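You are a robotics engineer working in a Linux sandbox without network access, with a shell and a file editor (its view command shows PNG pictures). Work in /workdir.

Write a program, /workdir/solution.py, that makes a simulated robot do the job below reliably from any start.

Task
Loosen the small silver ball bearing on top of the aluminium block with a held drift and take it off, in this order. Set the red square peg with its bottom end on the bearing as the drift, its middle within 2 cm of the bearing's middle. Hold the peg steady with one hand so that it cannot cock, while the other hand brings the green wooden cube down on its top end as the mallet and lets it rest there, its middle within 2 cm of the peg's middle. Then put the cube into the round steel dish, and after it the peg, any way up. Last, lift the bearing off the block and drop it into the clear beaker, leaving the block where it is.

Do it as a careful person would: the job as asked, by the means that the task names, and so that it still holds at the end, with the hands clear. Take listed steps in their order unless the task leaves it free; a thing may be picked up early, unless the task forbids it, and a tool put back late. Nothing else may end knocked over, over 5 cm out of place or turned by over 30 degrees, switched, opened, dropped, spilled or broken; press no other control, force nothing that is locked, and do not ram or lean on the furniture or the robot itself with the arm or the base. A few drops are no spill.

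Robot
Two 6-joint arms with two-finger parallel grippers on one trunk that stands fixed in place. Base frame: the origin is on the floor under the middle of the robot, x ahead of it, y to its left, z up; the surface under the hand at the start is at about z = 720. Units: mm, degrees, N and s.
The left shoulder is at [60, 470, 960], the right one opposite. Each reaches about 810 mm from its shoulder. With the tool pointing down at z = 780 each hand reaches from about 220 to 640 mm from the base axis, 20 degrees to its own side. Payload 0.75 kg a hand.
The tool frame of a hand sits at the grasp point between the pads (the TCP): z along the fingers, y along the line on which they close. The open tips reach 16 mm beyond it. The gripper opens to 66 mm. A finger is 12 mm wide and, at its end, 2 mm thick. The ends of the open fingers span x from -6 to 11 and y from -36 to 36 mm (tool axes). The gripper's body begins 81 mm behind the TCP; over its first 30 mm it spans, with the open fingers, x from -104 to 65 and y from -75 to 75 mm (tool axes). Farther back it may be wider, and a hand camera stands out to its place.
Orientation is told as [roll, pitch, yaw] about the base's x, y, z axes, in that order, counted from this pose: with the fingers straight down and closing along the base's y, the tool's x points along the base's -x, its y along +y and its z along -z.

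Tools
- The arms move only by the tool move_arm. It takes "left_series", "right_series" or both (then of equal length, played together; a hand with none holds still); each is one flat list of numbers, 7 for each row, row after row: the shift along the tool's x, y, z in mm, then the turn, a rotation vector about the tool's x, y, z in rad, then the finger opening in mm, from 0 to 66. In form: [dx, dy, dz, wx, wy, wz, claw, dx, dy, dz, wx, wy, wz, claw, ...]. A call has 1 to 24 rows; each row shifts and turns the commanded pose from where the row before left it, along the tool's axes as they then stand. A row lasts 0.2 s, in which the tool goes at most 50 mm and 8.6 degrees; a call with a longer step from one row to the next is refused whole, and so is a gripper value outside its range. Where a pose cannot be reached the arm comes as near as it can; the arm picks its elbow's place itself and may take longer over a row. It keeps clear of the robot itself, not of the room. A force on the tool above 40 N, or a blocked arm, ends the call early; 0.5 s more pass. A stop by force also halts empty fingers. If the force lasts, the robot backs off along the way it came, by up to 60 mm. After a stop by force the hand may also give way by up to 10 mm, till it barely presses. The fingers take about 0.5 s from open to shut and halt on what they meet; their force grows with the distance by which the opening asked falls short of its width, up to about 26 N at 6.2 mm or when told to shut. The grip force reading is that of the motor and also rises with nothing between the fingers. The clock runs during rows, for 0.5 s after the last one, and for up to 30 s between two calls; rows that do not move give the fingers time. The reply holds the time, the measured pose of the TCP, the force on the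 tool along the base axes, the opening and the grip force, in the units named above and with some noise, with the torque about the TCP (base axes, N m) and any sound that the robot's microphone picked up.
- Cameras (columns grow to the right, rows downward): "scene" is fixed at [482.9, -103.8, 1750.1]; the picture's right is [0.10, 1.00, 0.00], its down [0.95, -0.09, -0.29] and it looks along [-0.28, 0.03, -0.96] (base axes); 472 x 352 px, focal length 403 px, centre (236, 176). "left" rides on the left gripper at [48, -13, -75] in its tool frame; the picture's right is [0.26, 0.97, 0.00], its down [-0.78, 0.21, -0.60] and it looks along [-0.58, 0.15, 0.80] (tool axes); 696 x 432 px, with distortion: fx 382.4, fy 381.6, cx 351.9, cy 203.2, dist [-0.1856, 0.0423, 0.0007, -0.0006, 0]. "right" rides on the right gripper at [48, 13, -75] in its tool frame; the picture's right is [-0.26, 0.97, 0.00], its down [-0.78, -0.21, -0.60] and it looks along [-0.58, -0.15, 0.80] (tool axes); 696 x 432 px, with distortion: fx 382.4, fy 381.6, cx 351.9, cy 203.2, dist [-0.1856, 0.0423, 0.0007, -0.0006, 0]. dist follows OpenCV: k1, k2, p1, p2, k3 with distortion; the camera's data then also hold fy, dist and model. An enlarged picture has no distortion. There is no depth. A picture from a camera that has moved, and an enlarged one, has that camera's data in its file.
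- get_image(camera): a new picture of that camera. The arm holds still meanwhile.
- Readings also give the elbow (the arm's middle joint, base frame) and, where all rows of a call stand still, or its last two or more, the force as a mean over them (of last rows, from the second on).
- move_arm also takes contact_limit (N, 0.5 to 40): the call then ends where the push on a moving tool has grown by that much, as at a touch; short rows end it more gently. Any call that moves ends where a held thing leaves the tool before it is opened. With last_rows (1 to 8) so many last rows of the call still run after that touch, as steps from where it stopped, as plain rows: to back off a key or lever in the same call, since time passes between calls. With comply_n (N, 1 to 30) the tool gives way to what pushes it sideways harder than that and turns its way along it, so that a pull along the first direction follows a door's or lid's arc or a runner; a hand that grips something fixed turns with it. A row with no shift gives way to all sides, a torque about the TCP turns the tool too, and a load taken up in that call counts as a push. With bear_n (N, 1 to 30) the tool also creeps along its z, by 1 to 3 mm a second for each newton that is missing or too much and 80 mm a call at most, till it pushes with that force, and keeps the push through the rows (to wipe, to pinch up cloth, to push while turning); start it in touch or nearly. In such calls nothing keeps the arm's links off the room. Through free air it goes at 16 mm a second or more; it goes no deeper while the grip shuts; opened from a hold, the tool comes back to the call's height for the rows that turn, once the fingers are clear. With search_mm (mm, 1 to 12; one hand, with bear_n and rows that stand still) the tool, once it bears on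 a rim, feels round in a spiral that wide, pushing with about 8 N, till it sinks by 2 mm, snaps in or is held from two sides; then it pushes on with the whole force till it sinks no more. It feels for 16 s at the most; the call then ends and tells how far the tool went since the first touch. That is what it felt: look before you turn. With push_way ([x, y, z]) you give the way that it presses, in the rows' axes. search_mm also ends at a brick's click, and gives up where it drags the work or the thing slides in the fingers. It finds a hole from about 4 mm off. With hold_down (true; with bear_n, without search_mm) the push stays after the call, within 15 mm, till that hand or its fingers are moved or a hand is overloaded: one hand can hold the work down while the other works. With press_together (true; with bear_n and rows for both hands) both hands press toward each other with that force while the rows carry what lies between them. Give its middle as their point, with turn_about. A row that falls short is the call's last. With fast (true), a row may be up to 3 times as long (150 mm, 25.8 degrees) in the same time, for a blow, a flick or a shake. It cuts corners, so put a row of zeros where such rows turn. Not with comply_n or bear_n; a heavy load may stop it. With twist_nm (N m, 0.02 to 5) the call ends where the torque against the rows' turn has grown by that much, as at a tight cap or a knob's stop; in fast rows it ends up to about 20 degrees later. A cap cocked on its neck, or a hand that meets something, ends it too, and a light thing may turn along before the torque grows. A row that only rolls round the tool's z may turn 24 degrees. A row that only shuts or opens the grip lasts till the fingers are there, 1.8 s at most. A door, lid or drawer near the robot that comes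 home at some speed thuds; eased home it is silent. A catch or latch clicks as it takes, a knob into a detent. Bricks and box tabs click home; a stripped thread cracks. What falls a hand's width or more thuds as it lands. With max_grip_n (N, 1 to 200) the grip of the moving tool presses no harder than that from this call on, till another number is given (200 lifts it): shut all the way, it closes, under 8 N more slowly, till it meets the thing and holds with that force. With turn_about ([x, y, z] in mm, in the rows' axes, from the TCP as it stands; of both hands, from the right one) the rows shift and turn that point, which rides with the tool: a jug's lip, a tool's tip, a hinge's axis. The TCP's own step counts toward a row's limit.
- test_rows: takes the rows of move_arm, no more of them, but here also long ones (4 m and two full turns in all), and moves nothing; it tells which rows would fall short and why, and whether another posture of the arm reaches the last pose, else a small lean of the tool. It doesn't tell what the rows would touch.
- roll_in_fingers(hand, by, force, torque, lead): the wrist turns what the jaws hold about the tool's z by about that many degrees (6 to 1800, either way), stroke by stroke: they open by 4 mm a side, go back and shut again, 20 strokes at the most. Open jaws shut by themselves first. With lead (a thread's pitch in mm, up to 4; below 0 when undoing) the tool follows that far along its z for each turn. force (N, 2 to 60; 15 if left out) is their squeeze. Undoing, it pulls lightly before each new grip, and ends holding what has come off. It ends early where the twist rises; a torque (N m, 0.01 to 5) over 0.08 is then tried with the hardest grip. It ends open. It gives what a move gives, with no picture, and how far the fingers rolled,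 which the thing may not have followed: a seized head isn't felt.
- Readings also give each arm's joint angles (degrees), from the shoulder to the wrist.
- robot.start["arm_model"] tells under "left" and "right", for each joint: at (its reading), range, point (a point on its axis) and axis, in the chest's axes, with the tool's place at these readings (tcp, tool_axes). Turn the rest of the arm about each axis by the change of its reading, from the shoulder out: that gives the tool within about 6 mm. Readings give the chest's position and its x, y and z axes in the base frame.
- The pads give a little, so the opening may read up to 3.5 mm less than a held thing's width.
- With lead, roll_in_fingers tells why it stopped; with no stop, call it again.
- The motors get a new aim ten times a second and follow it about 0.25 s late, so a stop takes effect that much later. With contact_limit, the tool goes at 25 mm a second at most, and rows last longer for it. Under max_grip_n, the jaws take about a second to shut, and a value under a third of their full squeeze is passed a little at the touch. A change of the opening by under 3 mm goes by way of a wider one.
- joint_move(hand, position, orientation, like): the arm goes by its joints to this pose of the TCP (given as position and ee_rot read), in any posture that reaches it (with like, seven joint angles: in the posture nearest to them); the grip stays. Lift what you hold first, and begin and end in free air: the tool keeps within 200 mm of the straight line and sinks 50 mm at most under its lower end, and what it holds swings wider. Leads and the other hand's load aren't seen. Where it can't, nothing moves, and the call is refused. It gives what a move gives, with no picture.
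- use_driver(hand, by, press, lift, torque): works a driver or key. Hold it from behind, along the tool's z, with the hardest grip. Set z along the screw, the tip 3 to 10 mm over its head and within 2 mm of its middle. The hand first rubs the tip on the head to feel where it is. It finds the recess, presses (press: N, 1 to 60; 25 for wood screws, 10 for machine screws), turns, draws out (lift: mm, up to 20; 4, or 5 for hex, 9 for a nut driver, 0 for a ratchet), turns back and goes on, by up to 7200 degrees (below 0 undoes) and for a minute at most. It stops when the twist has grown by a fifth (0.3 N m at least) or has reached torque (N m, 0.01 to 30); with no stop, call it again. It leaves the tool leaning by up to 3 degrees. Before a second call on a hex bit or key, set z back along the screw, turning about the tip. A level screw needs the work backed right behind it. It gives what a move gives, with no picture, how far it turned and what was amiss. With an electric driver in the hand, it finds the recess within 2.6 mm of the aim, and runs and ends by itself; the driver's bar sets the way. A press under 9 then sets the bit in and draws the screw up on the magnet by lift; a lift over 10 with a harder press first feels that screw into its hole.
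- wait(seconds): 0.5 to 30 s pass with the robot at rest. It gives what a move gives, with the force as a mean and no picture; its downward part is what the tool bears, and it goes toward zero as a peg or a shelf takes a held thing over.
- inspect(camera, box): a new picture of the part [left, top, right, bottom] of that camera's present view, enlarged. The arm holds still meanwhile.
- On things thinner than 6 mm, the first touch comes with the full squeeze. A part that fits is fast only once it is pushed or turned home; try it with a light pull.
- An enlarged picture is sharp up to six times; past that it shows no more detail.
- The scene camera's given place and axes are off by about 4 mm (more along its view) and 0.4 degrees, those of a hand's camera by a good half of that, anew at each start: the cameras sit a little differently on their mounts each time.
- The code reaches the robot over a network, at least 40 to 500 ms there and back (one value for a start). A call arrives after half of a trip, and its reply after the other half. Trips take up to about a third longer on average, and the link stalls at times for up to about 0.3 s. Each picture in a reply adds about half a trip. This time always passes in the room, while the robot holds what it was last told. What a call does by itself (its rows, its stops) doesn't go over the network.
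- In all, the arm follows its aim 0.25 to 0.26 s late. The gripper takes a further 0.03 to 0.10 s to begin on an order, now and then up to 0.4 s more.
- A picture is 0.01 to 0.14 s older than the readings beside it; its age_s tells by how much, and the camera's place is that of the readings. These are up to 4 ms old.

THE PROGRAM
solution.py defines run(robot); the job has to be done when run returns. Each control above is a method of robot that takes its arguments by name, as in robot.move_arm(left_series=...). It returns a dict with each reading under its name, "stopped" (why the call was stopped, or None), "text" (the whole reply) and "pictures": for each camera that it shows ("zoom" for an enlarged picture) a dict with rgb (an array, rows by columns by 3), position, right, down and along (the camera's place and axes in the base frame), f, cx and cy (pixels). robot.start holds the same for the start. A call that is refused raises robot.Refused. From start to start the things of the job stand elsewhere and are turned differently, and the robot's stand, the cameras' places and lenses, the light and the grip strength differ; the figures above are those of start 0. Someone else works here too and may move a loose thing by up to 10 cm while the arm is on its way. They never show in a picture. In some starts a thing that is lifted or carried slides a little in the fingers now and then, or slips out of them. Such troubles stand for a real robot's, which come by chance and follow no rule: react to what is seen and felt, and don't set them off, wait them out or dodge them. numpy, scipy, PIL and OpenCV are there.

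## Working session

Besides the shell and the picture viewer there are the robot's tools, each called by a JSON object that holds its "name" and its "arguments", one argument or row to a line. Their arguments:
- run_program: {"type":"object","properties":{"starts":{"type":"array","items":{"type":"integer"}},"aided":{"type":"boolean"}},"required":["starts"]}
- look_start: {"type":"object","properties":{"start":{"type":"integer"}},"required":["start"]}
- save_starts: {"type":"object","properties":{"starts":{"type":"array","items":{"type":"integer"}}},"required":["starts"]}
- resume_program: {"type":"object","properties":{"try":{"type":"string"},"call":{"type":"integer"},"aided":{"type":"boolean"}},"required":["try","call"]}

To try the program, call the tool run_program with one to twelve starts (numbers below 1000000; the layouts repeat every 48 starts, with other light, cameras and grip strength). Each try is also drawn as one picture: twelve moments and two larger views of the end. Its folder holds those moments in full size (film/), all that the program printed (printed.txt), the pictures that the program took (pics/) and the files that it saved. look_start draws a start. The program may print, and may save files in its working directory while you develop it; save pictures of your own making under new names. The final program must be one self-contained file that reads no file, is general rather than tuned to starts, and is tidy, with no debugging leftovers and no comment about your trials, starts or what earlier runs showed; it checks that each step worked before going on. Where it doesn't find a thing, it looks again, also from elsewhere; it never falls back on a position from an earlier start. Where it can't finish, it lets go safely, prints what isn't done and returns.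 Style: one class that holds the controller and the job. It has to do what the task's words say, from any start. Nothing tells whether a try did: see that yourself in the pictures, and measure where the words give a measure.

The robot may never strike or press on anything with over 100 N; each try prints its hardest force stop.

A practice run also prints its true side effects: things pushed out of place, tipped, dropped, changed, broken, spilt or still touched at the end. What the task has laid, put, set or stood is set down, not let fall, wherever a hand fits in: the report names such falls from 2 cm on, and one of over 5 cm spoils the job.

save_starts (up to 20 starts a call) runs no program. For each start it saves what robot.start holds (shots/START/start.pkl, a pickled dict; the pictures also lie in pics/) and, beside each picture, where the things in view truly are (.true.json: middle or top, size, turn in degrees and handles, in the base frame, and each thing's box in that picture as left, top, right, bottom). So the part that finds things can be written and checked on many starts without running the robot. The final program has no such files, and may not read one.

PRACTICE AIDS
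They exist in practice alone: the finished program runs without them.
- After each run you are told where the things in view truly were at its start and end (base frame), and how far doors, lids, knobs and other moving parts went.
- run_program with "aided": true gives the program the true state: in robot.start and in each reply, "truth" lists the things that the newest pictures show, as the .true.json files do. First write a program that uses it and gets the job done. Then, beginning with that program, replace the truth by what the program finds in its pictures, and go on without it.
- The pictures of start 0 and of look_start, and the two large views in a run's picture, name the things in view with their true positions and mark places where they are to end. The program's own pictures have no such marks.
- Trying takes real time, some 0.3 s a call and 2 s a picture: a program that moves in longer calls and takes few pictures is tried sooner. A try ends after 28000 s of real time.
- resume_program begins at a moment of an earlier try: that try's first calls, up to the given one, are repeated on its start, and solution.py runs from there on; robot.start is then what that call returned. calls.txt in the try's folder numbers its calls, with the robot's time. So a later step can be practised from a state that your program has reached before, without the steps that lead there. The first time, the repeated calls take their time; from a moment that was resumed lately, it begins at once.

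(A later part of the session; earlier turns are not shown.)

View /workdir/dev/m.png

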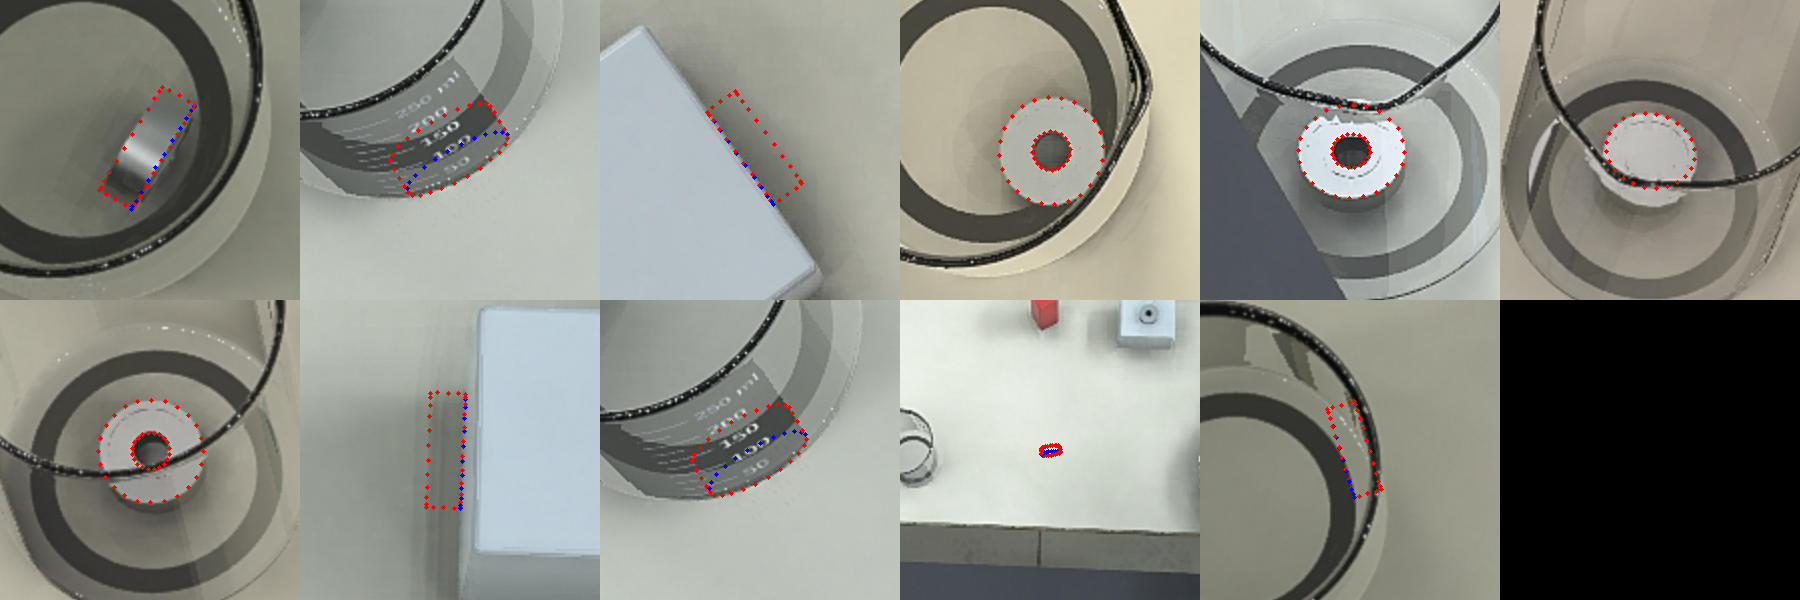

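```bash
cd /workdir; wc -l job.py; sed -n 1,420p job.py
```

```text
1574 job.py
"""Loosen a bearing with a held peg and a cube, then clear all three away.

Lengths are in mm, angles in degrees, and poses are 4 x 4 matrices. The things
are found by fitting their outlines to the pictures. One Kalman filter takes in
every fit and keeps the poses of the things together with the errors of the
joint readings and of the cameras' mounts. Grasps, goals and routes are chosen
from many candidates, by reach and by clearance.
"""
import itertools
from contextlib import contextmanager
from types import SimpleNamespace

import cv2
import numpy as np
from scipy.spatial.distance import cdist
from scipy.spatial.transform import Rotation

# The things, in the order in which they are best recognised.
SIZE = {
    'cube': np.array([40., 40., 40.]),
    'peg': np.array([24., 24., 75.]),
    'dish': np.array([148., 148., 42.]),
    'block': np.array([62., 50., 46.]),
    'bearing': np.array([22., 22., 7.]),
    'beaker': np.array([71., 71., 95.]),
}
BOXES = ('cube', 'peg', 'block')
APPARENT = {'cube': 0.975, 'peg': 0.987, 'block': 0.992, 'bearing': 0.98}   # size in pictures
WALL = {'dish': (60., 75.), 'beaker': (32., 40.)}   # inner and outer radius
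FLOOR = {'dish': 14., 'beaker': 4.}                 # height of the floor inside
TABLE = 720.
UP = np.array([0., 0., 1.])

# Boxes that the arms keep out of, by their low and high corners.
PLINTH = np.array([[-400., -700., 0.], [180., 700., 830.]])
MONITOR = np.array([[760., -900., 0.], [1200., 900., 1300.]])
TOWER = np.array([[200., 630., 0.], [900., 1000., 1070.]])
DESK_CLUTTER = np.array([[580., -900., 0.], [1200., 900., 760.]])

# The arms and grippers.
HANDS = ('left', 'right')
OTHER = {'left': 'right', 'right': 'left'}
SIDE = {'left': -1, 'right': 1}
UPPER_ARM, UPPER_ARM_BEND, FOREARM, WRIST = 305.94, 11.31, 300., 199.8
JOINT_RANGE = np.array([[-175, -104, 2, -175, -105, -175],
                        [175, 70, 178, 175, 126, 175]])
TOOL_DOWN = np.diag([-1., 1., -1.])
WIDE_OPEN = 66.
PINCH = np.array([3., 0., 13.])     # where the pads bear, in the tool frame
TIP_X, TIP_Z = (-1.7, 7.9), 17.06   # the edge of a fingertip
OPENING = {'cube': (52., 66.), 'peg': (36., 56.), 'bearing': (30., 38.)}    # least and best

# How far the readings of an arm may be off: shifts and turns, or joint by joint.
ARM_ERRORS = {'base': [4, 1.5, 2, 0.1, 0.1, 0.3], 'joints': [0.6, 0.5, 0.5, 1.8, 1.8, 2.8],
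              'flex': [1, 1, 1, 0.3, 0.3, 0.3], 'mount': [2, 2, 3.5, 0.35, 0.35, 0.35]}

# Kinds of edge in a picture.
RED, GREEN, DARK, BRIGHT, PLAIN, CREASE, LINE = range(7)
FAIR_FIT = {'dish': 0.38, 'beaker': 0.42, 'fingers': 0.5, 'bearing': 0.5, **dict.fromkeys(BOXES, 0.5)}
GOOD_FIT, SURE_FIT = 0.6, 0.75
STILL = [0.2, 0.2, 0, 0, 0, 0.2]    # how far a thing at rest may stray between two looks


# ------------------------------------------------------------------ geometry

def unit(v):
    return v / np.maximum(np.linalg.norm(v, axis=-1, keepdims=True), 1e-9)


def turn(axis, degrees):
    """Rotation matrices about x, y or z (axis 0, 1 or 2)."""
    a = np.radians(degrees)
    i, j = (axis + 1) % 3, (axis + 2) % 3
    R = np.zeros(np.shape(a) + (3, 3))
    R[..., axis, axis] = 1
    R[..., i, i] = R[..., j, j] = np.cos(a)
    R[..., j, i], R[..., i, j] = np.sin(a), -np.sin(a)
    return R


def pose(p, R=np.eye(3)):
    T = np.zeros(np.broadcast_shapes(np.shape(p)[:-1], R.shape[:-2]) + (4, 4))
    T[..., :3, :3], T[..., :3, 3], T[..., 3, 3] = R, p, 1
    return T


def inverse(T):
    return np.linalg.inv(T)


def apply(T, points):
    return points @ np.swapaxes(T[..., :3, :3], -1, -2) + T[..., None, :3, 3]


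def shifted(T, shift):
    return pose(T[..., :3, 3] + shift, T[..., :3, :3])


def nudge(T, v):
    """T shifted by v[:3] and turned about its own origin by v[3:]."""
    R = Rotation.from_rotvec(v[3:], degrees=True).as_matrix()
    return pose(T[:3, 3] + v[:3], R @ T[:3, :3])


def difference(A, B):
    """The nudge that takes pose B to pose A."""
    R = Rotation.from_matrix(A[..., :3, :3] @ np.swapaxes(B[..., :3, :3], -1, -2))
    return np.concatenate([A[..., :3, 3] - B[..., :3, 3], R.as_rotvec(degrees=True)], -1)


def apart(A, B):
    """The distance and the angle between poses."""
    d = difference(A, B)
    return np.linalg.norm(d[..., :3], axis=-1), np.linalg.norm(d[..., 3:], axis=-1)


def box_distance(points, low, high):
    d = np.maximum(low - points, points - high)
    return np.linalg.norm(np.maximum(d, 0), axis=-1) + np.minimum(d.max(-1), 0)


def shortfall(value, least, good):
    """A cost: 0 from good upwards, 1 at least, infinite below or for NaN."""
    return np.where(value >= least, np.maximum((good - value) / (good - least), 0) ** 2, np.inf)


def half_height(name, R):
    return np.abs(R[..., 2, :]) @ SIZE[name] / 2


def lies(name, R):
    """Whether the peg is on its side, or the bearing on its edge."""
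    return name in ('peg', 'bearing') and abs(R[2, 2]) < 0.7


def levelled(name, R):
    """The orientation nearest to R in which the thing can rest."""
    if lies(name, R):
        return turn(2, np.degrees(np.arctan2(R[1, 2], R[0, 2]))) @ turn(1, 90)
    if name == 'bearing':
        return turn(0, 180 * (R[2, 2] < 0))
    x = R[:, 1 if abs(R[2, 0]) > 0.7 else 0]
    return turn(2, np.degrees(np.arctan2(x[1], x[0])))


def resting_orientations(name, step):
    """The different ways in which a thing can rest, about step degrees apart."""
    if name == 'bearing':
        upright = turn(0, np.array([0, 180]))
    else:
        upright = turn(2, np.arange(0, {'cube': 90, 'peg': 90, 'block': 180}.get(name, 1), step))
    if name not in ('peg', 'bearing'):
        return upright
    return np.concatenate([upright, turn(2, np.arange(0, 180, step)) @ turn(1, 90)])


# ------------------------------------------------------------------ the arms

def shoulder(hand):
    return np.array([60., -470. * SIDE[hand], 960.])


def arm_chain(hand, q):
    """The tool's pose, the elbow and the wrist for joint angles q."""
    s = SIDE[hand]
    waist = turn(2, s * q[..., 0])
    elbow = shoulder(hand) + UPPER_ARM * (waist @ turn(1, q[..., 1] + UPPER_ARM_BEND))[..., 2]
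    forearm = waist @ turn(1, q[..., 1] + q[..., 2])
    wrist = elbow + FOREARM * forearm[..., 2]
    R = forearm @ turn(2, s * q[..., 3]) @ turn(1, q[..., 4]) @ turn(2, s * q[..., 5])
    return pose(wrist + WRIST * R[..., 2], R), elbow, wrist


def arm_joints(hand, T):
    """Joint angles for tool poses, elbow up and wrist bent down; NaN out of reach."""
    s = SIDE[hand]
    x, y, z = np.moveaxis(T[..., :3, 3] - WRIST * T[..., :3, 2] - shoulder(hand), -1, 0)
    cos = (x * x + y * y + z * z - UPPER_ARM ** 2 - FOREARM ** 2) / (2 * UPPER_ARM * FOREARM)
    bend = np.arccos(np.where(np.abs(cos) <= 1, cos, np.nan))
    lean = (np.arctan2(np.hypot(x, y), z)
            - np.arctan2(FOREARM * np.sin(bend), UPPER_ARM + FOREARM * cos))
    waist, lean, bend = np.degrees([np.arctan2(y, x), lean, bend])
    M = np.swapaxes(turn(2, waist) @ turn(1, lean + bend), -1, -2) @ T[..., :3, :3]
    twist, flex, roll = np.degrees([np.arctan2(M[..., 1, 2], M[..., 0, 2]),
                                    np.arccos(np.clip(M[..., 2, 2], -1, 1)),
                                    np.arctan2(M[..., 2, 1], -M[..., 2, 0])])
    return np.stack([s * waist, lean - UPPER_ARM_BEND, bend + UPPER_ARM_BEND,
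                     s * twist, flex, s * roll], -1)


def strain(q):
    """The cost of a posture near a joint's end, a stretched elbow or a straight wrist."""
    room = np.minimum(q - JOINT_RANGE[0], JOINT_RANGE[1] - q).min(-1)
    return (shortfall(room, 6, 22) + 2 * shortfall(q[..., 2], 40, 62)
            + 2 * shortfall(q[..., 4], 16, 36) + shortfall(-np.abs(q[..., 3]), -135, -60))


def joint_lag(hand, q):
    """How far each joint sags under the arm's weight, and its band of friction."""
    tool, elbow, wrist = arm_chain(hand, q)
    outward = turn(2, SIDE[hand] * q[0])[:, 0] / 1000
    upper, fore, tip = np.diff([shoulder(hand), elbow, wrist, tool[:3, 3]], axis=0) @ outward
    sag = np.array([0, 3.85 * upper + 2.6 * fore + 0.4 * tip, 1.15 * fore + 0.4 * tip,
                    0, 0.5 * tip, 0])
    return sag, np.array([0.15, 0.25 + 0.62 * abs(sag[1]), 0.45, 0.2, 0.22, 0.19])


def lookout(hand, y=470):
    """A tool pose high at the hand's own side, its camera facing the middle of the table."""
    return pose([330, -y * SIDE[hand], 1040], turn(2, 70 * SIDE[hand]) @ turn(1, -y / 30) @ TOOL_DOWN)


def backed_off(T):
    """The pose from which a grasp at T is approached."""
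    return T @ pose([6, 0, -48])


def finger_spheres(opening):
    """Spheres (x, y, z, radius) that fill the two fingers, in the tool frame."""
    spheres = []
    for back in (2, 6, 11, 17, 24, 33, 43, 55, 68):
        thick = 3 + 0.3 * back
        y = opening / 2 + 0.095 * back + thick / 2
        low, high = TIP_X[0] - 0.35 * back, TIP_X[1] + 0.21 * back
        for x, s in itertools.product(np.linspace(low + thick / 2, high - thick / 2, 3), (-1, 1)):
            spheres.append([x, s * y, TIP_Z - back, 0.6 * thick])
    return np.array(spheres)


def body_spheres(hand):
    """Spheres that fill the gripper's rail, camera, bracket and wrist."""
    rail = [[x, y, -84, 17] for x in (-8, 15) for y in (-62, -37, -12, 12, 37, 62)]
    camera = [[55, 13 * SIDE[hand], -80, 15], [35, 6 * SIDE[hand], -83, 9]]
    bracket = [[-50, 0, -120, 16], [-75, 0, -117, 28], [-97, 0, -110, 27]]
    wrist = [[-8, 0, -115, 34], [0, 0, -160, 40], [0, 0, -200, 34]]
    return np.array(rail + camera + bracket + wrist, float)


def load_spheres(name, grip):
    """Spheres that line a thing whose pose in the tool frame is grip."""
    spans = [np.linspace(-1, 1, int(size // 16) + 2) * (size / 2 - 3) for size in SIZE[name]]
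    centres = apply(grip, np.array(list(itertools.product(*spans))))
    return np.column_stack([centres, np.full(len(centres), 4.)])


# ---------------------------------------------------------- edges in pictures

def ring_outline(radius, z, count, kind):
    out = turn(2, np.arange(count) * 360 / count)
    return out[..., 0] * radius + z * UP, out[..., 1], out[..., 0], np.full(count, kind)


def straight_outline(start, along, steps, normal, kind):
    n = len(steps)
    return (start + np.outer(steps, along), np.tile(along, (n, 1)),
            np.tile(normal, (n, 1)), np.full(n, kind))


def box_outline(name, eye):
    """The silhouette and the creases of a box with slightly rounded edges."""
    rounding, axes, parts = 1.4, np.eye(3), []
    half = SIZE[name] / 2 - rounding
    for a, s, t in itertools.product(range(3), (-1, 1), (-1, 1)):
        first, second = s * axes[a - 1], t * axes[a - 2]
        middle = half * (first + second)
        sight = unit((eye - middle) * (1 - axes[a]))
        facing = sight @ first, sight @ second
        if min(facing) > 0.2:
            normal, kind = unit(first + second), CREASE
        elif min(facing) <= 0 < max(facing):
            normal = (facing[1] * first - facing[0] * second) * np.sign(facing[1] - facing[0])
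            kind = {'peg': RED, 'cube': GREEN, 'block': PLAIN}[name]
        else:
            continue
        steps = np.linspace(-1, 1, max(6, int(half[a] / 2.5))) * (half[a] - 1.5)
        parts.append(straight_outline(middle + rounding * normal, axes[a], steps, normal, kind))
    return parts


def bearing_outline(eye):
    """The bearing's near face, its bore if that is the open side, and its band if seen from aside."""
    sight, near = unit(eye), 3.3 * np.sign(eye[2])
    parts = [ring_outline(10.9, near, 24, PLAIN)]
    if sight[2] > 0.45:
        parts.append(ring_outline(3.9, 3.5, 20, DARK))
    if abs(sight[2]) < 0.45:
        far, across = ring_outline(10.9, -near, 24, PLAIN), unit(np.cross(UP, sight))
        parts[0][3][parts[0][2] @ sight > 0] = CREASE
        parts.append([column[far[2] @ sight > 0] for column in far])
        parts += [straight_outline(10.9 * s * across, UP, [-2, 0, 2], s * across, PLAIN) for s in (-1, 1)]
    return parts


def finger_outline(opening):
    """The edges of the fingers that their own hand's camera sees."""
    parts = []
    for s in (-1, 1):
        far = np.array([TIP_X[0], s * opening / 2, TIP_Z])
        near = np.array([TIP_X[1], s * (opening / 2 + 3), TIP_Z])
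        parts += [
            straight_outline(far, [-0.352, s * 0.095, -1], np.linspace(3, 45, 15), [-1, -s, 0], DARK),
            straight_outline(far, [1, 0, 0], np.linspace(1.5, 8, 8), UP, DARK),
            straight_outline(near, [0.211, s * 0.399, -1], np.linspace(3, 33, 12), [1, s, 0], DARK)]
    return parts


def outline(name, eye, opening):
    """Points on the edges seen from eye, with their directions, outward normals and kinds."""
    if name in BOXES:
        parts = box_outline(name, eye)
    elif name == 'bearing':
        parts = bearing_outline(eye)
    elif name == 'dish':
        parts = [ring_outline(74, 20, 48, DARK), ring_outline(63.5, -10, 32, BRIGHT)]
    elif name == 'beaker':
        parts = [ring_outline(34.2, 46.5, 48, LINE), ring_outline(26.6, -46, 16, LINE)]
    else:
        parts = finger_outline(opening)
    points, *rest = [np.concatenate(column) for column in zip(*parts)]
    return [points * APPARENT.get(name, 1), *rest]


def project(view, points):
    """The pixels of points given in the camera's frame."""
    xy = points[..., :2] / np.maximum(points[..., 2:], 1)
    r2 = np.minimum(np.sum(xy ** 2, -1, keepdims=True), 4)
    k1, k2, p1, p2, _ = view.dist
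    tangential = np.array([p2, p1])
    xy = xy * (1 + k1 * r2 + k2 * r2 ** 2 + 2 * (xy @ tangential)[..., None]) + r2 * tangential
    return xy * view.focal + view.centre


def in_picture(view, points):
    pixels = project(view, points)
    return (points[..., 2] > 20) & np.all((pixels > 4) & (pixels < view.size - 5), -1)


def balanced(view):
    """The picture's colours relative to those of the white table."""
    if 'balanced' not in view.cache:
        rgb = view.rgb.astype(np.float32)
        grey = rgb.mean(2)
        white = np.median(rgb[grey >= np.percentile(grey, 75)], axis=0)
        view.cache['balanced'] = rgb / np.maximum(white, 110)
    return view.cache['balanced']


def plausible(view, name, T):
    """Whether the block or the bearing, at T from the camera, would lie on bright pixels."""
    points = apply(T, ring_outline(SIZE[name][1] / 3, SIZE[name][2] / 2, 12, PLAIN)[0])
    x, y = np.clip(project(view, points), 0, view.size - 1).astype(int).T
    return name not in ('block', 'bearing') or np.median(balanced(view)[y, x]) > 0.55


def slopes(view, blur):
    """Gradients of brightness, blue, red and green, and the curvature of brightness."""
    blur = round(blur * 4) / 4
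    if blur not in view.cache:
        r, g, b = cv2.split(cv2.GaussianBlur(balanced(view), (0, 0), blur))
        channels = np.dstack([(r + g + b) / 3, 2 * (b - r), r - (g + b) / 2, 1.5 * g - 0.75 * (r + b)])
        gy, gx = np.gradient(2.5 * blur * channels, axis=(0, 1))
        xy, xx = np.gradient(blur * gx[..., 0])
        view.cache[blur] = gx, gy, np.dstack([xx, xy, np.gradient(blur * gy[..., 0], axis=0)])
    return view.cache[blur]


def edge_strength(gx, gy, curvature, nx, ny, kind):
    """How strongly the picture shows an edge of that kind with the outward normal (nx, ny)."""
    if kind == LINE:
        xx, xy, yy = np.moveaxis(curvature, -1, 0)
        across = nx * nx * xx + 2 * nx * ny * xy + ny * ny * yy
        along = xx + yy - across
    else:
        channels = {RED: [2], GREEN: [3], DARK: [0], BRIGHT: [0]}.get(kind, [0, 1])
        outward = [nx * gx[..., c] + ny * gy[..., c] for c in channels]
        sideways = [ny * gx[..., c] - nx * gy[..., c] for c in channels]
        if kind in (PLAIN, CREASE):
            across, along = np.hypot(*outward), np.hypot(*sideways)
        else:
            across, along = outward[0] * (1 if kind == DARK else -1), sideways[0]
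    return np.maximum(across - 0.7 * np.abs(along), 0)


def sweep(view, edges, reach, count):
    """The best scores and shifts, within reach pixels, of an outline laid over the picture."""
    blur = round(float(np.clip(0.8 * edges.scale, 0.75, 3)) * 2) / 2
    total = np.zeros((2 * reach + 1, 2 * reach + 1), np.float32)
    sectors = np.round(np.arctan2(*edges.normals.T[::-1]) * 8 / np.pi).astype(int) % 16
    counted = edges.kinds != CREASE
    for (x, y), sector, kind in zip(np.round(edges.pixels[counted]).astype(int),
                                    sectors[counted], edges.kinds[counted]):
        key = blur, kind, sector % 8 if kind in (PLAIN, LINE) else sector
        if key not in view.cache:
            nx, ny = turn(2, sector * 22.5)[:2, 0].tolist()
            strength = edge_strength(*slopes(view, blur), nx, ny, kind)
            view.cache[key] = strength / (strength + 0.12)
        top, left = max(y - reach, 0), max(x - reach, 0)
        patch = view.cache[key][top:y + reach + 1, left:x + reach + 1]
        top, left = top - y + reach, left - x + reach
        total[top:top + patch.shape[0], left:left + patch.shape[1]] += patch
    peaks = np.argwhere(total == cv2.dilate(total, np.ones((7, 7), np.uint8)))
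    peaks = peaks[np.argsort(-total[tuple(peaks.T)])[:count]]
    return [(total[tuple(p)] / (counted.sum() + 4), p[::-1] - reach) for p in peaks]


def nearest_edges(view, edges, reach):
    """For each outline point, the offset along its normal to an edge, and that edge's clarity."""
    steps = np.arange(-reach, reach + 0.1, 0.5)
    grid = (edges.pixels[:, None] + steps[:, None] * edges.normals[:, None]).astype(np.float32)
    strength = np.zeros(grid.shape[:2])
    for kind in np.unique(edges.kinds):
        rows = edges.kinds == kind
        blur = np.clip(edges.scale, 0.75, 3) if kind == LINE else 1
        samples = [cv2.remap(image, grid[rows], None, cv2.INTER_LINEAR) for image in slopes(view, blur)]
        strength[rows] = edge_strength(*samples, *edges.normals[rows].T[..., None], kind)
    peak = np.zeros(strength.shape)
    a, b, c = strength[:, :-2], strength[:, 1:-1], strength[:, 2:]
    peak[:, 1:-1] = b * ((b >= a) & (b >= c))
    k = np.clip((peak * np.exp(-0.5 * (steps / reach) ** 2)).argmax(1), 1, len(steps) - 2)
    a, b, c = (strength[np.arange(len(k)), k + i] for i in (-1, 0, 1))
```

```bash
cd /workdir; sed -n 420,900p job.py
```

```text
    a, b, c = (strength[np.arange(len(k)), k + i] for i in (-1, 0, 1))
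    offsets = steps[k] + np.clip(0.25 * (a - c) / np.minimum(a - 2 * b + c, -1e-6), -0.5, 0.5)
    best = peak[np.arange(len(k)), k]
    return offsets, best ** 2 / (best ** 2 + 0.04 ** 2)


def pixel_motion(view, T, points):
    """How the pixels of a thing's points move as its pose T is nudged: (n, 2, 6)."""
    pixels = project(view, apply(T, points))
    return np.stack([project(view, apply(nudge(T, 0.01 * e), points)) - pixels
                     for e in np.eye(6)], -1) / 0.01


def turned_spread(R, spread):
    """The covariance of a nudge whose spread is given along the axes R."""
    axes = np.kron(np.eye(2), R)
    return axes @ np.diag(np.square(spread)) @ axes.T


def fit_noise(name, T):
    """The covariance of what an outline fit gets wrong, for a thing at T from the camera."""
    side, depth, angle = {'fingers': (0.1, 0.002, 0.1), 'dish': (1.2, 0.02, 3), 'beaker': (1., 0.025, 3),
                          'bearing': (0.3, 0.03, 4)}.get(name, (0.3, 0.01, 1.))
    ray = T[:3, 3]
    noise = np.diag([side + 0.0007 * np.linalg.norm(ray)] * 3 + [angle] * 3) ** 2
    noise[:3, :3] += depth ** 2 * np.outer(ray, ray)
    return noise


class Job:
    """The controller of both arms, and the job that it does with them."""

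    def __init__(self, robot):
        self.robot = robot
        self.q, self.width = {}, {}
        self.read(robot.start)
        self.command = {hand: arm_chain(hand, q - joint_lag(hand, q)[0])[0] for hand, q in self.q.items()}
        self.opening = dict.fromkeys(HANDS, WIDE_OPEN)
        self.trim = {hand: np.zeros((2, 6)) for hand in HANDS}
        self.load = dict.fromkeys(HANDS)    # what each hand carries
        self.holder = None                  # the hand that is steadying the peg
        self.hold = None                    # where it took hold
        self.mallet = None                  # the hand that is to wield the cube
        self.struck = False
        self.last_place = {}
        self.random = np.random.default_rng(0)

        # The filter keeps six numbers for each key: joint offsets, or a nudge of base[key].
        spreads = {'scene': [5, 5, 6, 0.45, 0.45, 0.45]}
        self.base = {'scene': self.camera_pose(robot.start['pictures']['scene'])}
        for hand in HANDS:
            spreads.update({(hand, part): spread for part, spread in ARM_ERRORS.items()})
            self.base[hand, 'base'] = self.base[hand, 'flex'] = np.eye(4)
            self.base[hand, 'mount'] = (inverse(self.tool_reading(robot.start, hand))
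                                        @ self.camera_pose(robot.start['pictures'][hand]))
        spreads.update({name: [0] * 6 for name in SIZE})
        self.slot = {key: slice(6 * i, 6 * i + 6) for i, key in enumerate(spreads)}
        self.mean = np.zeros(6 * len(spreads))
        self.cov = np.diag(np.concatenate(list(spreads.values())) ** 2)

    # -------------------------------------------------------------- readings

    def read(self, reply):
        for hand in HANDS:
            self.q[hand] = np.delete(np.array(reply[hand + '_joint angles'], float), 2)
            self.width[hand] = float(reply[hand + '_gripper_width'])

    @staticmethod
    def tool_reading(reply, hand):
        R = Rotation.from_euler('xyz', reply[hand + '_ee_rot'], degrees=True).as_matrix()
        return pose(np.array(reply[hand + '_position']), R @ TOOL_DOWN)

    @staticmethod
    def camera_pose(picture):
        axes = np.column_stack([picture['right'], picture['down'], picture['along']])
        return pose(np.array(picture['position']), Rotation.from_matrix(axes).as_matrix())

    # ---------------------------------------------------------------- belief

    def estimate(self, key):
        return nudge(self.base[key], self.mean[self.slot[key]])

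    def tool(self, hand, q=None):
        """The true pose of the tool at the joint readings q, by default the present ones."""
        q = (self.q[hand] if q is None else q) + self.mean[self.slot[hand, 'joints']]
        return self.estimate((hand, 'base')) @ arm_chain(hand, q)[0] @ self.estimate((hand, 'flex'))

    def solve(self, hand, T):
        """The joint readings at which the tool truly stands at T."""
        T = inverse(self.estimate((hand, 'base'))) @ T @ inverse(self.estimate((hand, 'flex')))
        return arm_joints(hand, T) - self.mean[self.slot[hand, 'joints']]

    def eye(self, camera):
        if camera == 'scene':
            return self.estimate('scene')
        return self.tool(camera) @ self.estimate((camera, 'mount'))

    def carrier(self, name):
        return next((hand for hand in HANDS if self.load[hand] == name), None)

    def where(self, name):
        hand = self.carrier(name)
        return self.tool(hand) @ self.estimate(name) if hand else self.estimate(name)

    def standing(self):
        """The things that have been found and are not being carried."""
        return [name for name in SIZE if name in self.base and not self.carrier(name)]

    def sensitivity(self, function):
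        """How the pose that function returns depends on the filter's numbers."""
        moved = []
        for i in range(len(self.mean)):
            self.mean[i] += 0.01
            moved.append(function())
            self.mean[i] -= 0.01
        return difference(np.array(moved), function()).T / 0.01

    def restart(self, name, T, spread, link=None):
        """Take T as a thing's pose; link carries over how it hangs together with the rest."""
        slot = self.slot[name]
        carry = np.eye(len(self.mean))
        carry[slot] = 0 if link is None else link
        self.cov = carry @ self.cov @ carry.T
        self.base[name], self.mean[slot] = T, 0
        self.loosen(name, spread)

    def loosen(self, key, spread):
        self.cov[self.slot[key], self.slot[key]] += np.diag(np.square(spread))

    def forget_flex(self, hand, distance, angle):
        """The arm's bending is known only near the posture where it was seen."""
        slot = self.slot[hand, 'flex']
        kept = np.exp(-distance / 300 - angle / 60)
        self.mean[slot] *= kept
        self.cov[slot] *= kept
        self.cov[:, slot] *= kept
        self.loosen((hand, 'flex'), np.sqrt(1 - kept ** 2) * np.array(ARM_ERRORS['flex']))

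    def doubt(self, hand):
        """Trust less in what has been learnt about an arm."""
        for part in ('base', 'joints', 'flex'):
            self.loosen((hand, part), 0.6 * np.array(ARM_ERRORS[part]))

    def attach(self, hand, name):
        """The thing now rides with the tool, centred and squared by the fingers."""
        def relative():
            return inverse(self.tool(hand)) @ self.where(name)
        grip, link = relative(), self.sensitivity(relative)
        grip[1, 3] = 0
        if name in BOXES:
            across = grip[:3, np.abs(grip[1, :3]).argmax()]
            tilt = np.cross(across * np.sign(across[1]), [0, 1, 0])
            grip = nudge(grip, np.concatenate([np.zeros(3), np.degrees(tilt)]))
        self.restart(name, grip, [1, 0.5, 1, 1.5, 1.5, 1], link * [[1], [0], [1], [0], [1], [0]])
        self.load[hand] = name

    def detach(self, hand, target):
        """The thing now rests on or in the target, below where the hand had it."""
        name = self.load[hand]
        T, link = self.where(name), self.sensitivity(lambda: self.where(name))
        self.load[hand] = None
        R = levelled(name, T[:3, :3])
        T = pose(np.append(T[:2, 3], self.surface(target) + half_height(name, R)), R)
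        self.restart(name, T, [1.5, 1.5, 0.5, 0.3, 0.3, 2], link * [[1], [1], [0], [0], [0], [1]])

    def surface(self, support):
        """The height at which things rest on or in the support."""
        if support not in SIZE or support in FLOOR:
            return TABLE + FLOOR.get(support, 0)
        T = self.where(support)
        return T[2, 3] + half_height(support, T[:3, :3])

    def over(self, point, support):
        """Whether the point lies within the support's footprint."""
        T = self.where(support)
        if support in WALL:
            return np.linalg.norm(point[:2] - T[:2, 3]) < WALL[support][0]
        local = T[:3, :3].T @ np.append(point[:2] - T[:2, 3], 0)
        return bool(np.all(np.abs(local) < SIZE[support] / 2))

    def rests_on(self, name, support):
        """Whether the thing is believed to rest on or in the support."""
        if not {name, support} <= set(self.standing()):
            return False
        T = self.where(name)
        gap = T[2, 3] - half_height(name, T[:3, :3]) - self.surface(support)
        return self.over(T[:3, 3], support) and -4 < gap < (12 if support in WALL else 4)

    def supports(self, name):
        """What a thing may be found on or in, the topmost first."""
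        possible = {'cube': ('peg', 'bearing', 'block', 'dish'), 'peg': ('bearing', 'block', 'dish', 'beaker'),
                    'bearing': ('block', 'dish', 'beaker')}.get(name, ())
        return [support for support in possible if support in self.standing()]

    # ---------------------------------------------------------------- seeing

    def photograph(self, camera, box=None):
        if box is None:
            picture = self.robot.get_image(camera=camera)['pictures'][camera]
        else:
            picture = self.robot.inspect(camera=camera, box=box)['pictures']['zoom']
        if camera in HANDS:
            self.q[camera] = arm_joints(camera, self.camera_pose(picture) @ inverse(self.base[camera, 'mount']))
        return self.view_of(camera, picture)

    @staticmethod
    def view_of(camera, picture):
        return SimpleNamespace(
            camera=camera, rgb=picture['rgb'], size=np.array(picture['rgb'].shape[1::-1]),
            focal=np.array([picture['f'], picture.get('fy', picture['f'])]),
            centre=np.array([picture['cx'], picture['cy']]),
            dist=picture.get('dist', np.zeros(5)), cache={})

    def enlarge(self, camera, name, point):
        """An enlarged picture round a point, or None if the camera doesn't see there."""
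        view = self.view_of(camera, self.robot.start['pictures'][camera])
        local = apply(inverse(self.eye(camera)), point[None])[0]
        if not in_picture(view, local):
            return None
        half_rows = max((SIZE[name].max() / 2 + 28) * view.focal[0] / local[2], view.size[1] / 12)
        half = np.minimum(half_rows * view.size / view.size[1], view.size / 2)
        middle = np.clip(project(view, local), half, view.size - half)
        return self.photograph(camera, np.concatenate([middle - half, middle + half]).astype(int).tolist())

    def blockers(self, name, camera, q=None):
        """The spheres and boxes that may hide a thing, with the camera's arm at q."""
        spheres, boxes = [], [(other, self.where(other)) for other in self.standing()]
        for hand in HANDS:
            joints = q if hand == camera and q is not None else self.q[hand]
            T = self.tool(hand, joints)
            fingers = finger_spheres(self.width[hand])
            spheres.append(np.column_stack([apply(T, fingers[:, :3]), fingers[:, 3]]))
            if hand != camera:
                centres, radii = self.arm_spheres(hand, joints)
                spheres.append(np.column_stack([centres, radii]))
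            if self.load[hand]:
                boxes.append((self.load[hand], T @ self.estimate(self.load[hand])))
        if name == 'fingers':
            spheres = [np.zeros((0, 4))]
        return np.concatenate(spheres), [box for box in boxes if box[0] not in (name, 'beaker')]

    @staticmethod
    def hidden(points, eye, blockers):
        """Which of the points the blockers hide from the eye."""
        spheres, boxes = blockers
        length = np.linalg.norm(points - eye, axis=1)
        rays, offsets = (points - eye) / length[:, None], spheres[:, :3] - eye
        along = rays @ offsets.T
        miss = np.sum(offsets ** 2, 1) - along ** 2
        hidden = np.any((miss < (spheres[:, 3] + 0.006 * along) ** 2)
                        & (along > 0) & (along < length[:, None]), 1)
        for name, T in boxes:
            start, ends = apply(inverse(T), eye[None]), apply(inverse(T), points)
            if name == 'dish':
                share = (SIZE[name][2] / 2 - ends[:, 2:]) / (start[:, 2:] - ends[:, 2:])
                crossing = ends + share * (start - ends)
                inside = [np.linalg.norm(p[:, :2], axis=1) < 70 for p in (ends, crossing)]
                hidden |= (share[:, 0] > 0.02) & (inside[0] != inside[1])
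                continue
            half = SIZE[name] / 2 + [0.7, 0.7, 0]
            a, b = (-half - start) / (ends - start + 1e-9), (half - start) / (ends - start + 1e-9)
            enter, leave = np.minimum(a, b).max(1), np.maximum(a, b).min(1)
            hidden |= (enter < leave) & (enter > 0) & (enter < 1 - 3 / length)
        return hidden

    def edges(self, view, name, T, eye, blockers):
        """The part of a thing's outline that should show, for its pose T from the camera."""
        points, directions, normals, kinds = outline(name, inverse(T)[:3, 3], self.width.get(view.camera))
        local = apply(T, points)
        shown = in_picture(view, local)
        if blockers:
            walls = [('dish', eye @ T)] if name == 'dish' else []
            shown &= ~self.hidden(apply(eye, local), eye[:3, 3], (blockers[0], blockers[1] + walls))
        pixels = project(view, local)
        across = unit(project(view, apply(T, points + 0.2 * directions)) - pixels)[:, ::-1] * [1, -1]
        outward = project(view, apply(T, points + 0.2 * normals)) - pixels
        across *= np.where(np.sum(across * outward, 1, keepdims=True) < 0, -1, 1)
        return SimpleNamespace(
            points=points[shown], pixels=pixels[shown], normals=across[shown], kinds=kinds[shown],
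            count=np.sum(shown & (kinds != CREASE)), share=shown[kinds != CREASE].mean(),
            scale=view.focal[0] / np.linalg.norm(T[:3, 3]))

    def refine(self, view, name, guess, x, spread, eye, blockers):
        """Fit the outline to the picture from the nudge x on; spread is the nudge's prior."""
        prior = np.linalg.inv(spread)
        for stage in (4, 3, 2, 1.5, 1, 1):
            edges = self.edges(view, name, nudge(guess, x), eye, blockers)
            if edges.count < 8:
                return None
            slack = max(0.8, edges.scale * (0.9 if name in WALL else 0.3))
            reach = np.ceil(max(2 * slack, min(stage * edges.scale, 3 * stage)) + 0.5)
            offsets, clarity = nearest_edges(view, edges, reach)
            J = np.einsum('ni,nij->nj', edges.normals, pixel_motion(view, nudge(guess, x), edges.points))
            start, misfit = x, offsets
            for _ in range(4):
                weights = clarity / (1 + (misfit / max(slack, reach / 2.5)) ** 2) ** 2
                weights *= min(1, 40 / len(weights)) / (0.7 * slack) ** 2
                information = J.T @ (J * weights[:, None]) + prior
                x = np.linalg.solve(information, J.T @ (weights * (offsets + J @ start)))
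                misfit = offsets - J @ (x - start)
        agreement = (clarity * np.exp(-0.5 * (misfit / slack) ** 2))[edges.kinds != CREASE]
        return SimpleNamespace(pose=nudge(guess, x), nudge=x, cov=np.linalg.inv(information), edges=edges,
                               quality=agreement.sum() / (edges.count + 3), surprise=x @ prior @ x)

    def match(self, view, name, guesses, spread):
        """The best fit of a thing near any of the guessed poses from the camera, or None."""
        eye, blockers = self.eye(view.camera), self.blockers(name, view.camera)
        starts = []
        for guess in guesses:
            edges = self.edges(view, name, guess, eye, blockers)
            if edges.count < 8:
                continue
            J = pixel_motion(view, guess, edges.points).mean(0)
            scatter = J @ spread @ J.T + np.eye(2)
            reach = int(min(3.5 * np.sqrt(scatter.diagonal().max()), 130))
            for score, shift in sweep(view, edges, reach, 4):
                pull = np.linalg.solve(scatter, shift)
                starts.append((score - 0.008 * shift @ pull, guess, spread @ J.T @ pull))
        starts.sort(key=lambda start: -start[0])
        fits = [self.refine(view, name, guess, x, spread, eye, blockers)
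                for score, guess, x in starts[:4] if score > starts[0][0] - 0.15]
        return max((fit for fit in fits if fit), key=lambda fit: fit.quality - 0.005 * fit.surprise, default=None)

    def recognise(self, view, name, play=np.zeros(6), strict=False):
        """Fit a thing where it is believed to be, give or take play, and learn from the fit.

        Returns True if it is there, False if not, and None if too little of it would show.
        """
        def relative():
            thing = self.tool(view.camera) if name == 'fingers' else self.where(name)
            return inverse(self.eye(view.camera)) @ thing
        guess = relative()
        if guess[2, 3] < 30:
            return None
        edges = self.edges(view, name, guess, self.eye(view.camera), self.blockers(name, view.camera))
        if edges.share < (0.6 if strict else 0.3) or edges.count < 14 or (name == 'bearing' and edges.scale < 0.9):
            return None
        cov = self.cov.copy()
        if name in SIZE:
            cov[self.slot[name], self.slot[name]] += np.diag(np.square(play))
        J = self.sensitivity(relative)
        spread = J @ cov @ J.T + fit_noise(name, guess)
        fit = self.match(view, name, [guess], spread)
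        if not fit or fit.quality < (GOOD_FIT if strict else FAIR_FIT[name]) or fit.surprise > (14 if strict else 25):
            return False
        gain = cov @ J.T @ np.linalg.inv(spread)
        self.mean += gain @ fit.nudge
        cov -= gain @ (spread - fit.cov) @ gain.T
        self.cov = (cov + cov.T) / 2
        return True

    def track_load(self, view, hand):
        """Recognise a hand's load, which may have slid or swung in the fingers."""
        name, mount = self.load[hand], self.estimate((hand, 'mount'))
        grip, down = self.estimate(name), unit(self.tool(hand)[2, :3] * [-1, 0, -1])
        swings = range(-60, 61, 20) if name == 'peg' else (-20, 0, 20)
        guesses = [inverse(mount) @ nudge(grip, np.array([*slide * down, 0, swing, 0]))
                   for slide in (-12, 0, 12, 24, 36) for swing in swings]
        spread = turned_spread(mount[:3, :3].T, [6, 1, 6, 2, 10, 2]) + fit_noise(name, guesses[0])
        fit = self.match(view, name, guesses, spread)
        if fit and fit.quality > FAIR_FIT[name]:
            distance, angle = apart(mount @ fit.pose, grip)
            if distance > 3 or angle > 5:
                self.restart(name, mount @ fit.pose, [3, 1, 3, 2, 4, 2])
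        return self.recognise(view, name, [1, 0.1, 1, 0.5, 1.5, 0.3])

    def look(self, hand, aim=None):
        """Look with a hand's camera; tells whether its load and the aim are there."""
        view = self.photograph(hand)
        held, seen = self.load[hand], {}
        if not held and hand != self.holder:
            self.recognise(view, 'fingers', strict=True)
        if held in BOXES:
            seen[held] = self.track_load(view, hand)
        if aim in SIZE:
            seen[aim] = self.recognise(view, aim, STILL)
        for name in self.standing():
            if name != aim:
                self.recognise(view, name, STILL, strict=True)
        if seen.get(aim) is False:
            self.doubt(hand)
            seen[aim] = self.recognise(view, aim, [6, 6, 0.5, 1, 1, 8])
        return seen

    def sightings(self, view, name):
        """The few places on the table or on a support that look most like the thing."""
        eye = self.eye(view.camera)
        tiles = [(np.array([x, y]), 'table') for x in range(210, 691, 60) for y in range(-450, 451, 60)]
        tiles += [(self.where(support)[:2, 3], support) for support in self.supports(name)]
        found = []
        for (xy, support), R in itertools.product(tiles, resting_orientations(name, 22.5)):
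            T = inverse(eye) @ pose(np.append(xy, self.surface(support) + half_height(name, R)), R)
            if not in_picture(view, T[:3, 3]) or (eye[:3, :3] @ unit(T[:3, 3]))[2] > -0.55:
                continue
            edges = self.edges(view, name, T, eye, None)
            if edges.count < 14:
                continue
            (score, shift), = sweep(view, edges, int((50 if support == 'dish' else 38) * edges.scale), 1)
            J = pixel_motion(view, T, np.zeros((1, 3)))[0, :, :3] @ eye[:2, :3].T
            found.append((score * edges.share ** 0.5, (eye @ T)[:3, 3] + np.append(np.linalg.solve(J, shift), 0)))
        places, taken = [], [other for other in WALL if other in self.base and other not in self.supports(name)]
        for _, point in sorted(found, key=lambda entry: -entry[0]):
            if (len(places) < 5 and all(np.linalg.norm(point - place) > 45 for place in places)
                    and all(self.distance(other, point) > 12 and not self.over(point, other) for other in taken)):
                places.append(point)
        return places

    def resting_poses(self, name, eye, point):
        """The poses in which the thing could rest on the line of sight through a point."""
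        poses = []
        for R in resting_orientations(name, 10):
            for support in self.supports(name) + ['table']:
                height = self.surface(support) + half_height(name, R)
                centre = eye + (point - eye) * (height - eye[2]) / (point[2] - eye[2])
                if support == 'table' or self.over(centre, support):
                    poses.append(pose(centre, R))
                    break
        return np.array(poses)

    def examine(self, camera, name, point):
        """The best fit of a thing in an enlarged picture round a point, or None."""
        view = self.enlarge(camera, name, point)
        if view is None:
            return None
        eye = self.eye(camera)
        guesses = inverse(eye) @ self.resting_poses(name, eye[:3, 3], point)
        for askew, play in enumerate(([12, 12, 1, 1, 1, 8], [12, 12, 8, 12, 12, 12])):
            fit = self.match(view, name, guesses, turned_spread(eye[:3, :3].T, play) + fit_noise(name, guesses[0]))
            if fit and fit.quality > GOOD_FIT and fit.edges.share > 0.4 and plausible(view, name, fit.pose):
                fit.view, fit.askew = view, askew
                return fit
        return None

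    def adopt(self, name, fit):
        """Take up the pose that a search has found."""
        eye = self.eye(fit.view.camera)
        T = eye @ fit.pose
        if fit.askew and name in ('cube', 'peg'):
            self.restart(name, T, [10, 10, 8, 10, 10, 10])
        else:
            poses = self.resting_poses(name, eye[:3, 3], T[:3, 3])
            R = levelled(name, T[:3, :3])
            centre = poses[np.abs(half_height(name, poses[:, :3, :3]) - half_height(name, R)).argmin(), :3, 3]
            self.restart(name, pose(centre, R), [10, 10, 0.5, 0.3, 0.3, 10])
        return self.recognise(fit.view, name)

    def find(self, camera, name):
        """Search a camera's picture for a thing; the belief stays as it was if it isn't found."""
        before = dict(self.base), self.mean.copy(), self.cov.copy()
        if name in self.base:
            self.last_place[name] = self.where(name)[:3, 3]
            del self.base[name]
        likely = [self.last_place[name]] if name in self.last_place else []

        def places():
            yield from likely
            if name == 'bearing':
                for support in self.supports(name):
                    yield np.append(self.where(support)[:2, 3], self.surface(support) + 3.5)
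            yield from self.sightings(self.photograph(camera), name)

        fits = []
        for fit in filter(None, (self.examine(camera, name, place) for place in places())):
            fits.append(fit)
            if fit.quality > SURE_FIT:
                break
        if not fits or not self.adopt(name, max(fits, key=lambda fit: fit.quality)):
            self.base, self.mean, self.cov = before
            return False
        T = self.where(name)
        if name == 'peg' and lies(name, T) and likely and T[:3, 2] @ (T[:3, 3] - likely[0]) < 0:
            # A peg that has toppled points away from where it stood.
            self.base[name] = self.base[name] @ pose(np.zeros(3), turn(0, 180))
        return True

    def still_there(self, name, view=None):
        """Check a thing in the scene camera, without learning; None if it is hidden."""
        before = self.mean.copy(), self.cov.copy()
        view = view or self.enlarge('scene', name, self.where(name)[:3, 3])
        answer = view and self.recognise(view, name, [1.5, 1.5, 0.5, 0.5, 0.5, 2])
        self.mean, self.cov = before
```

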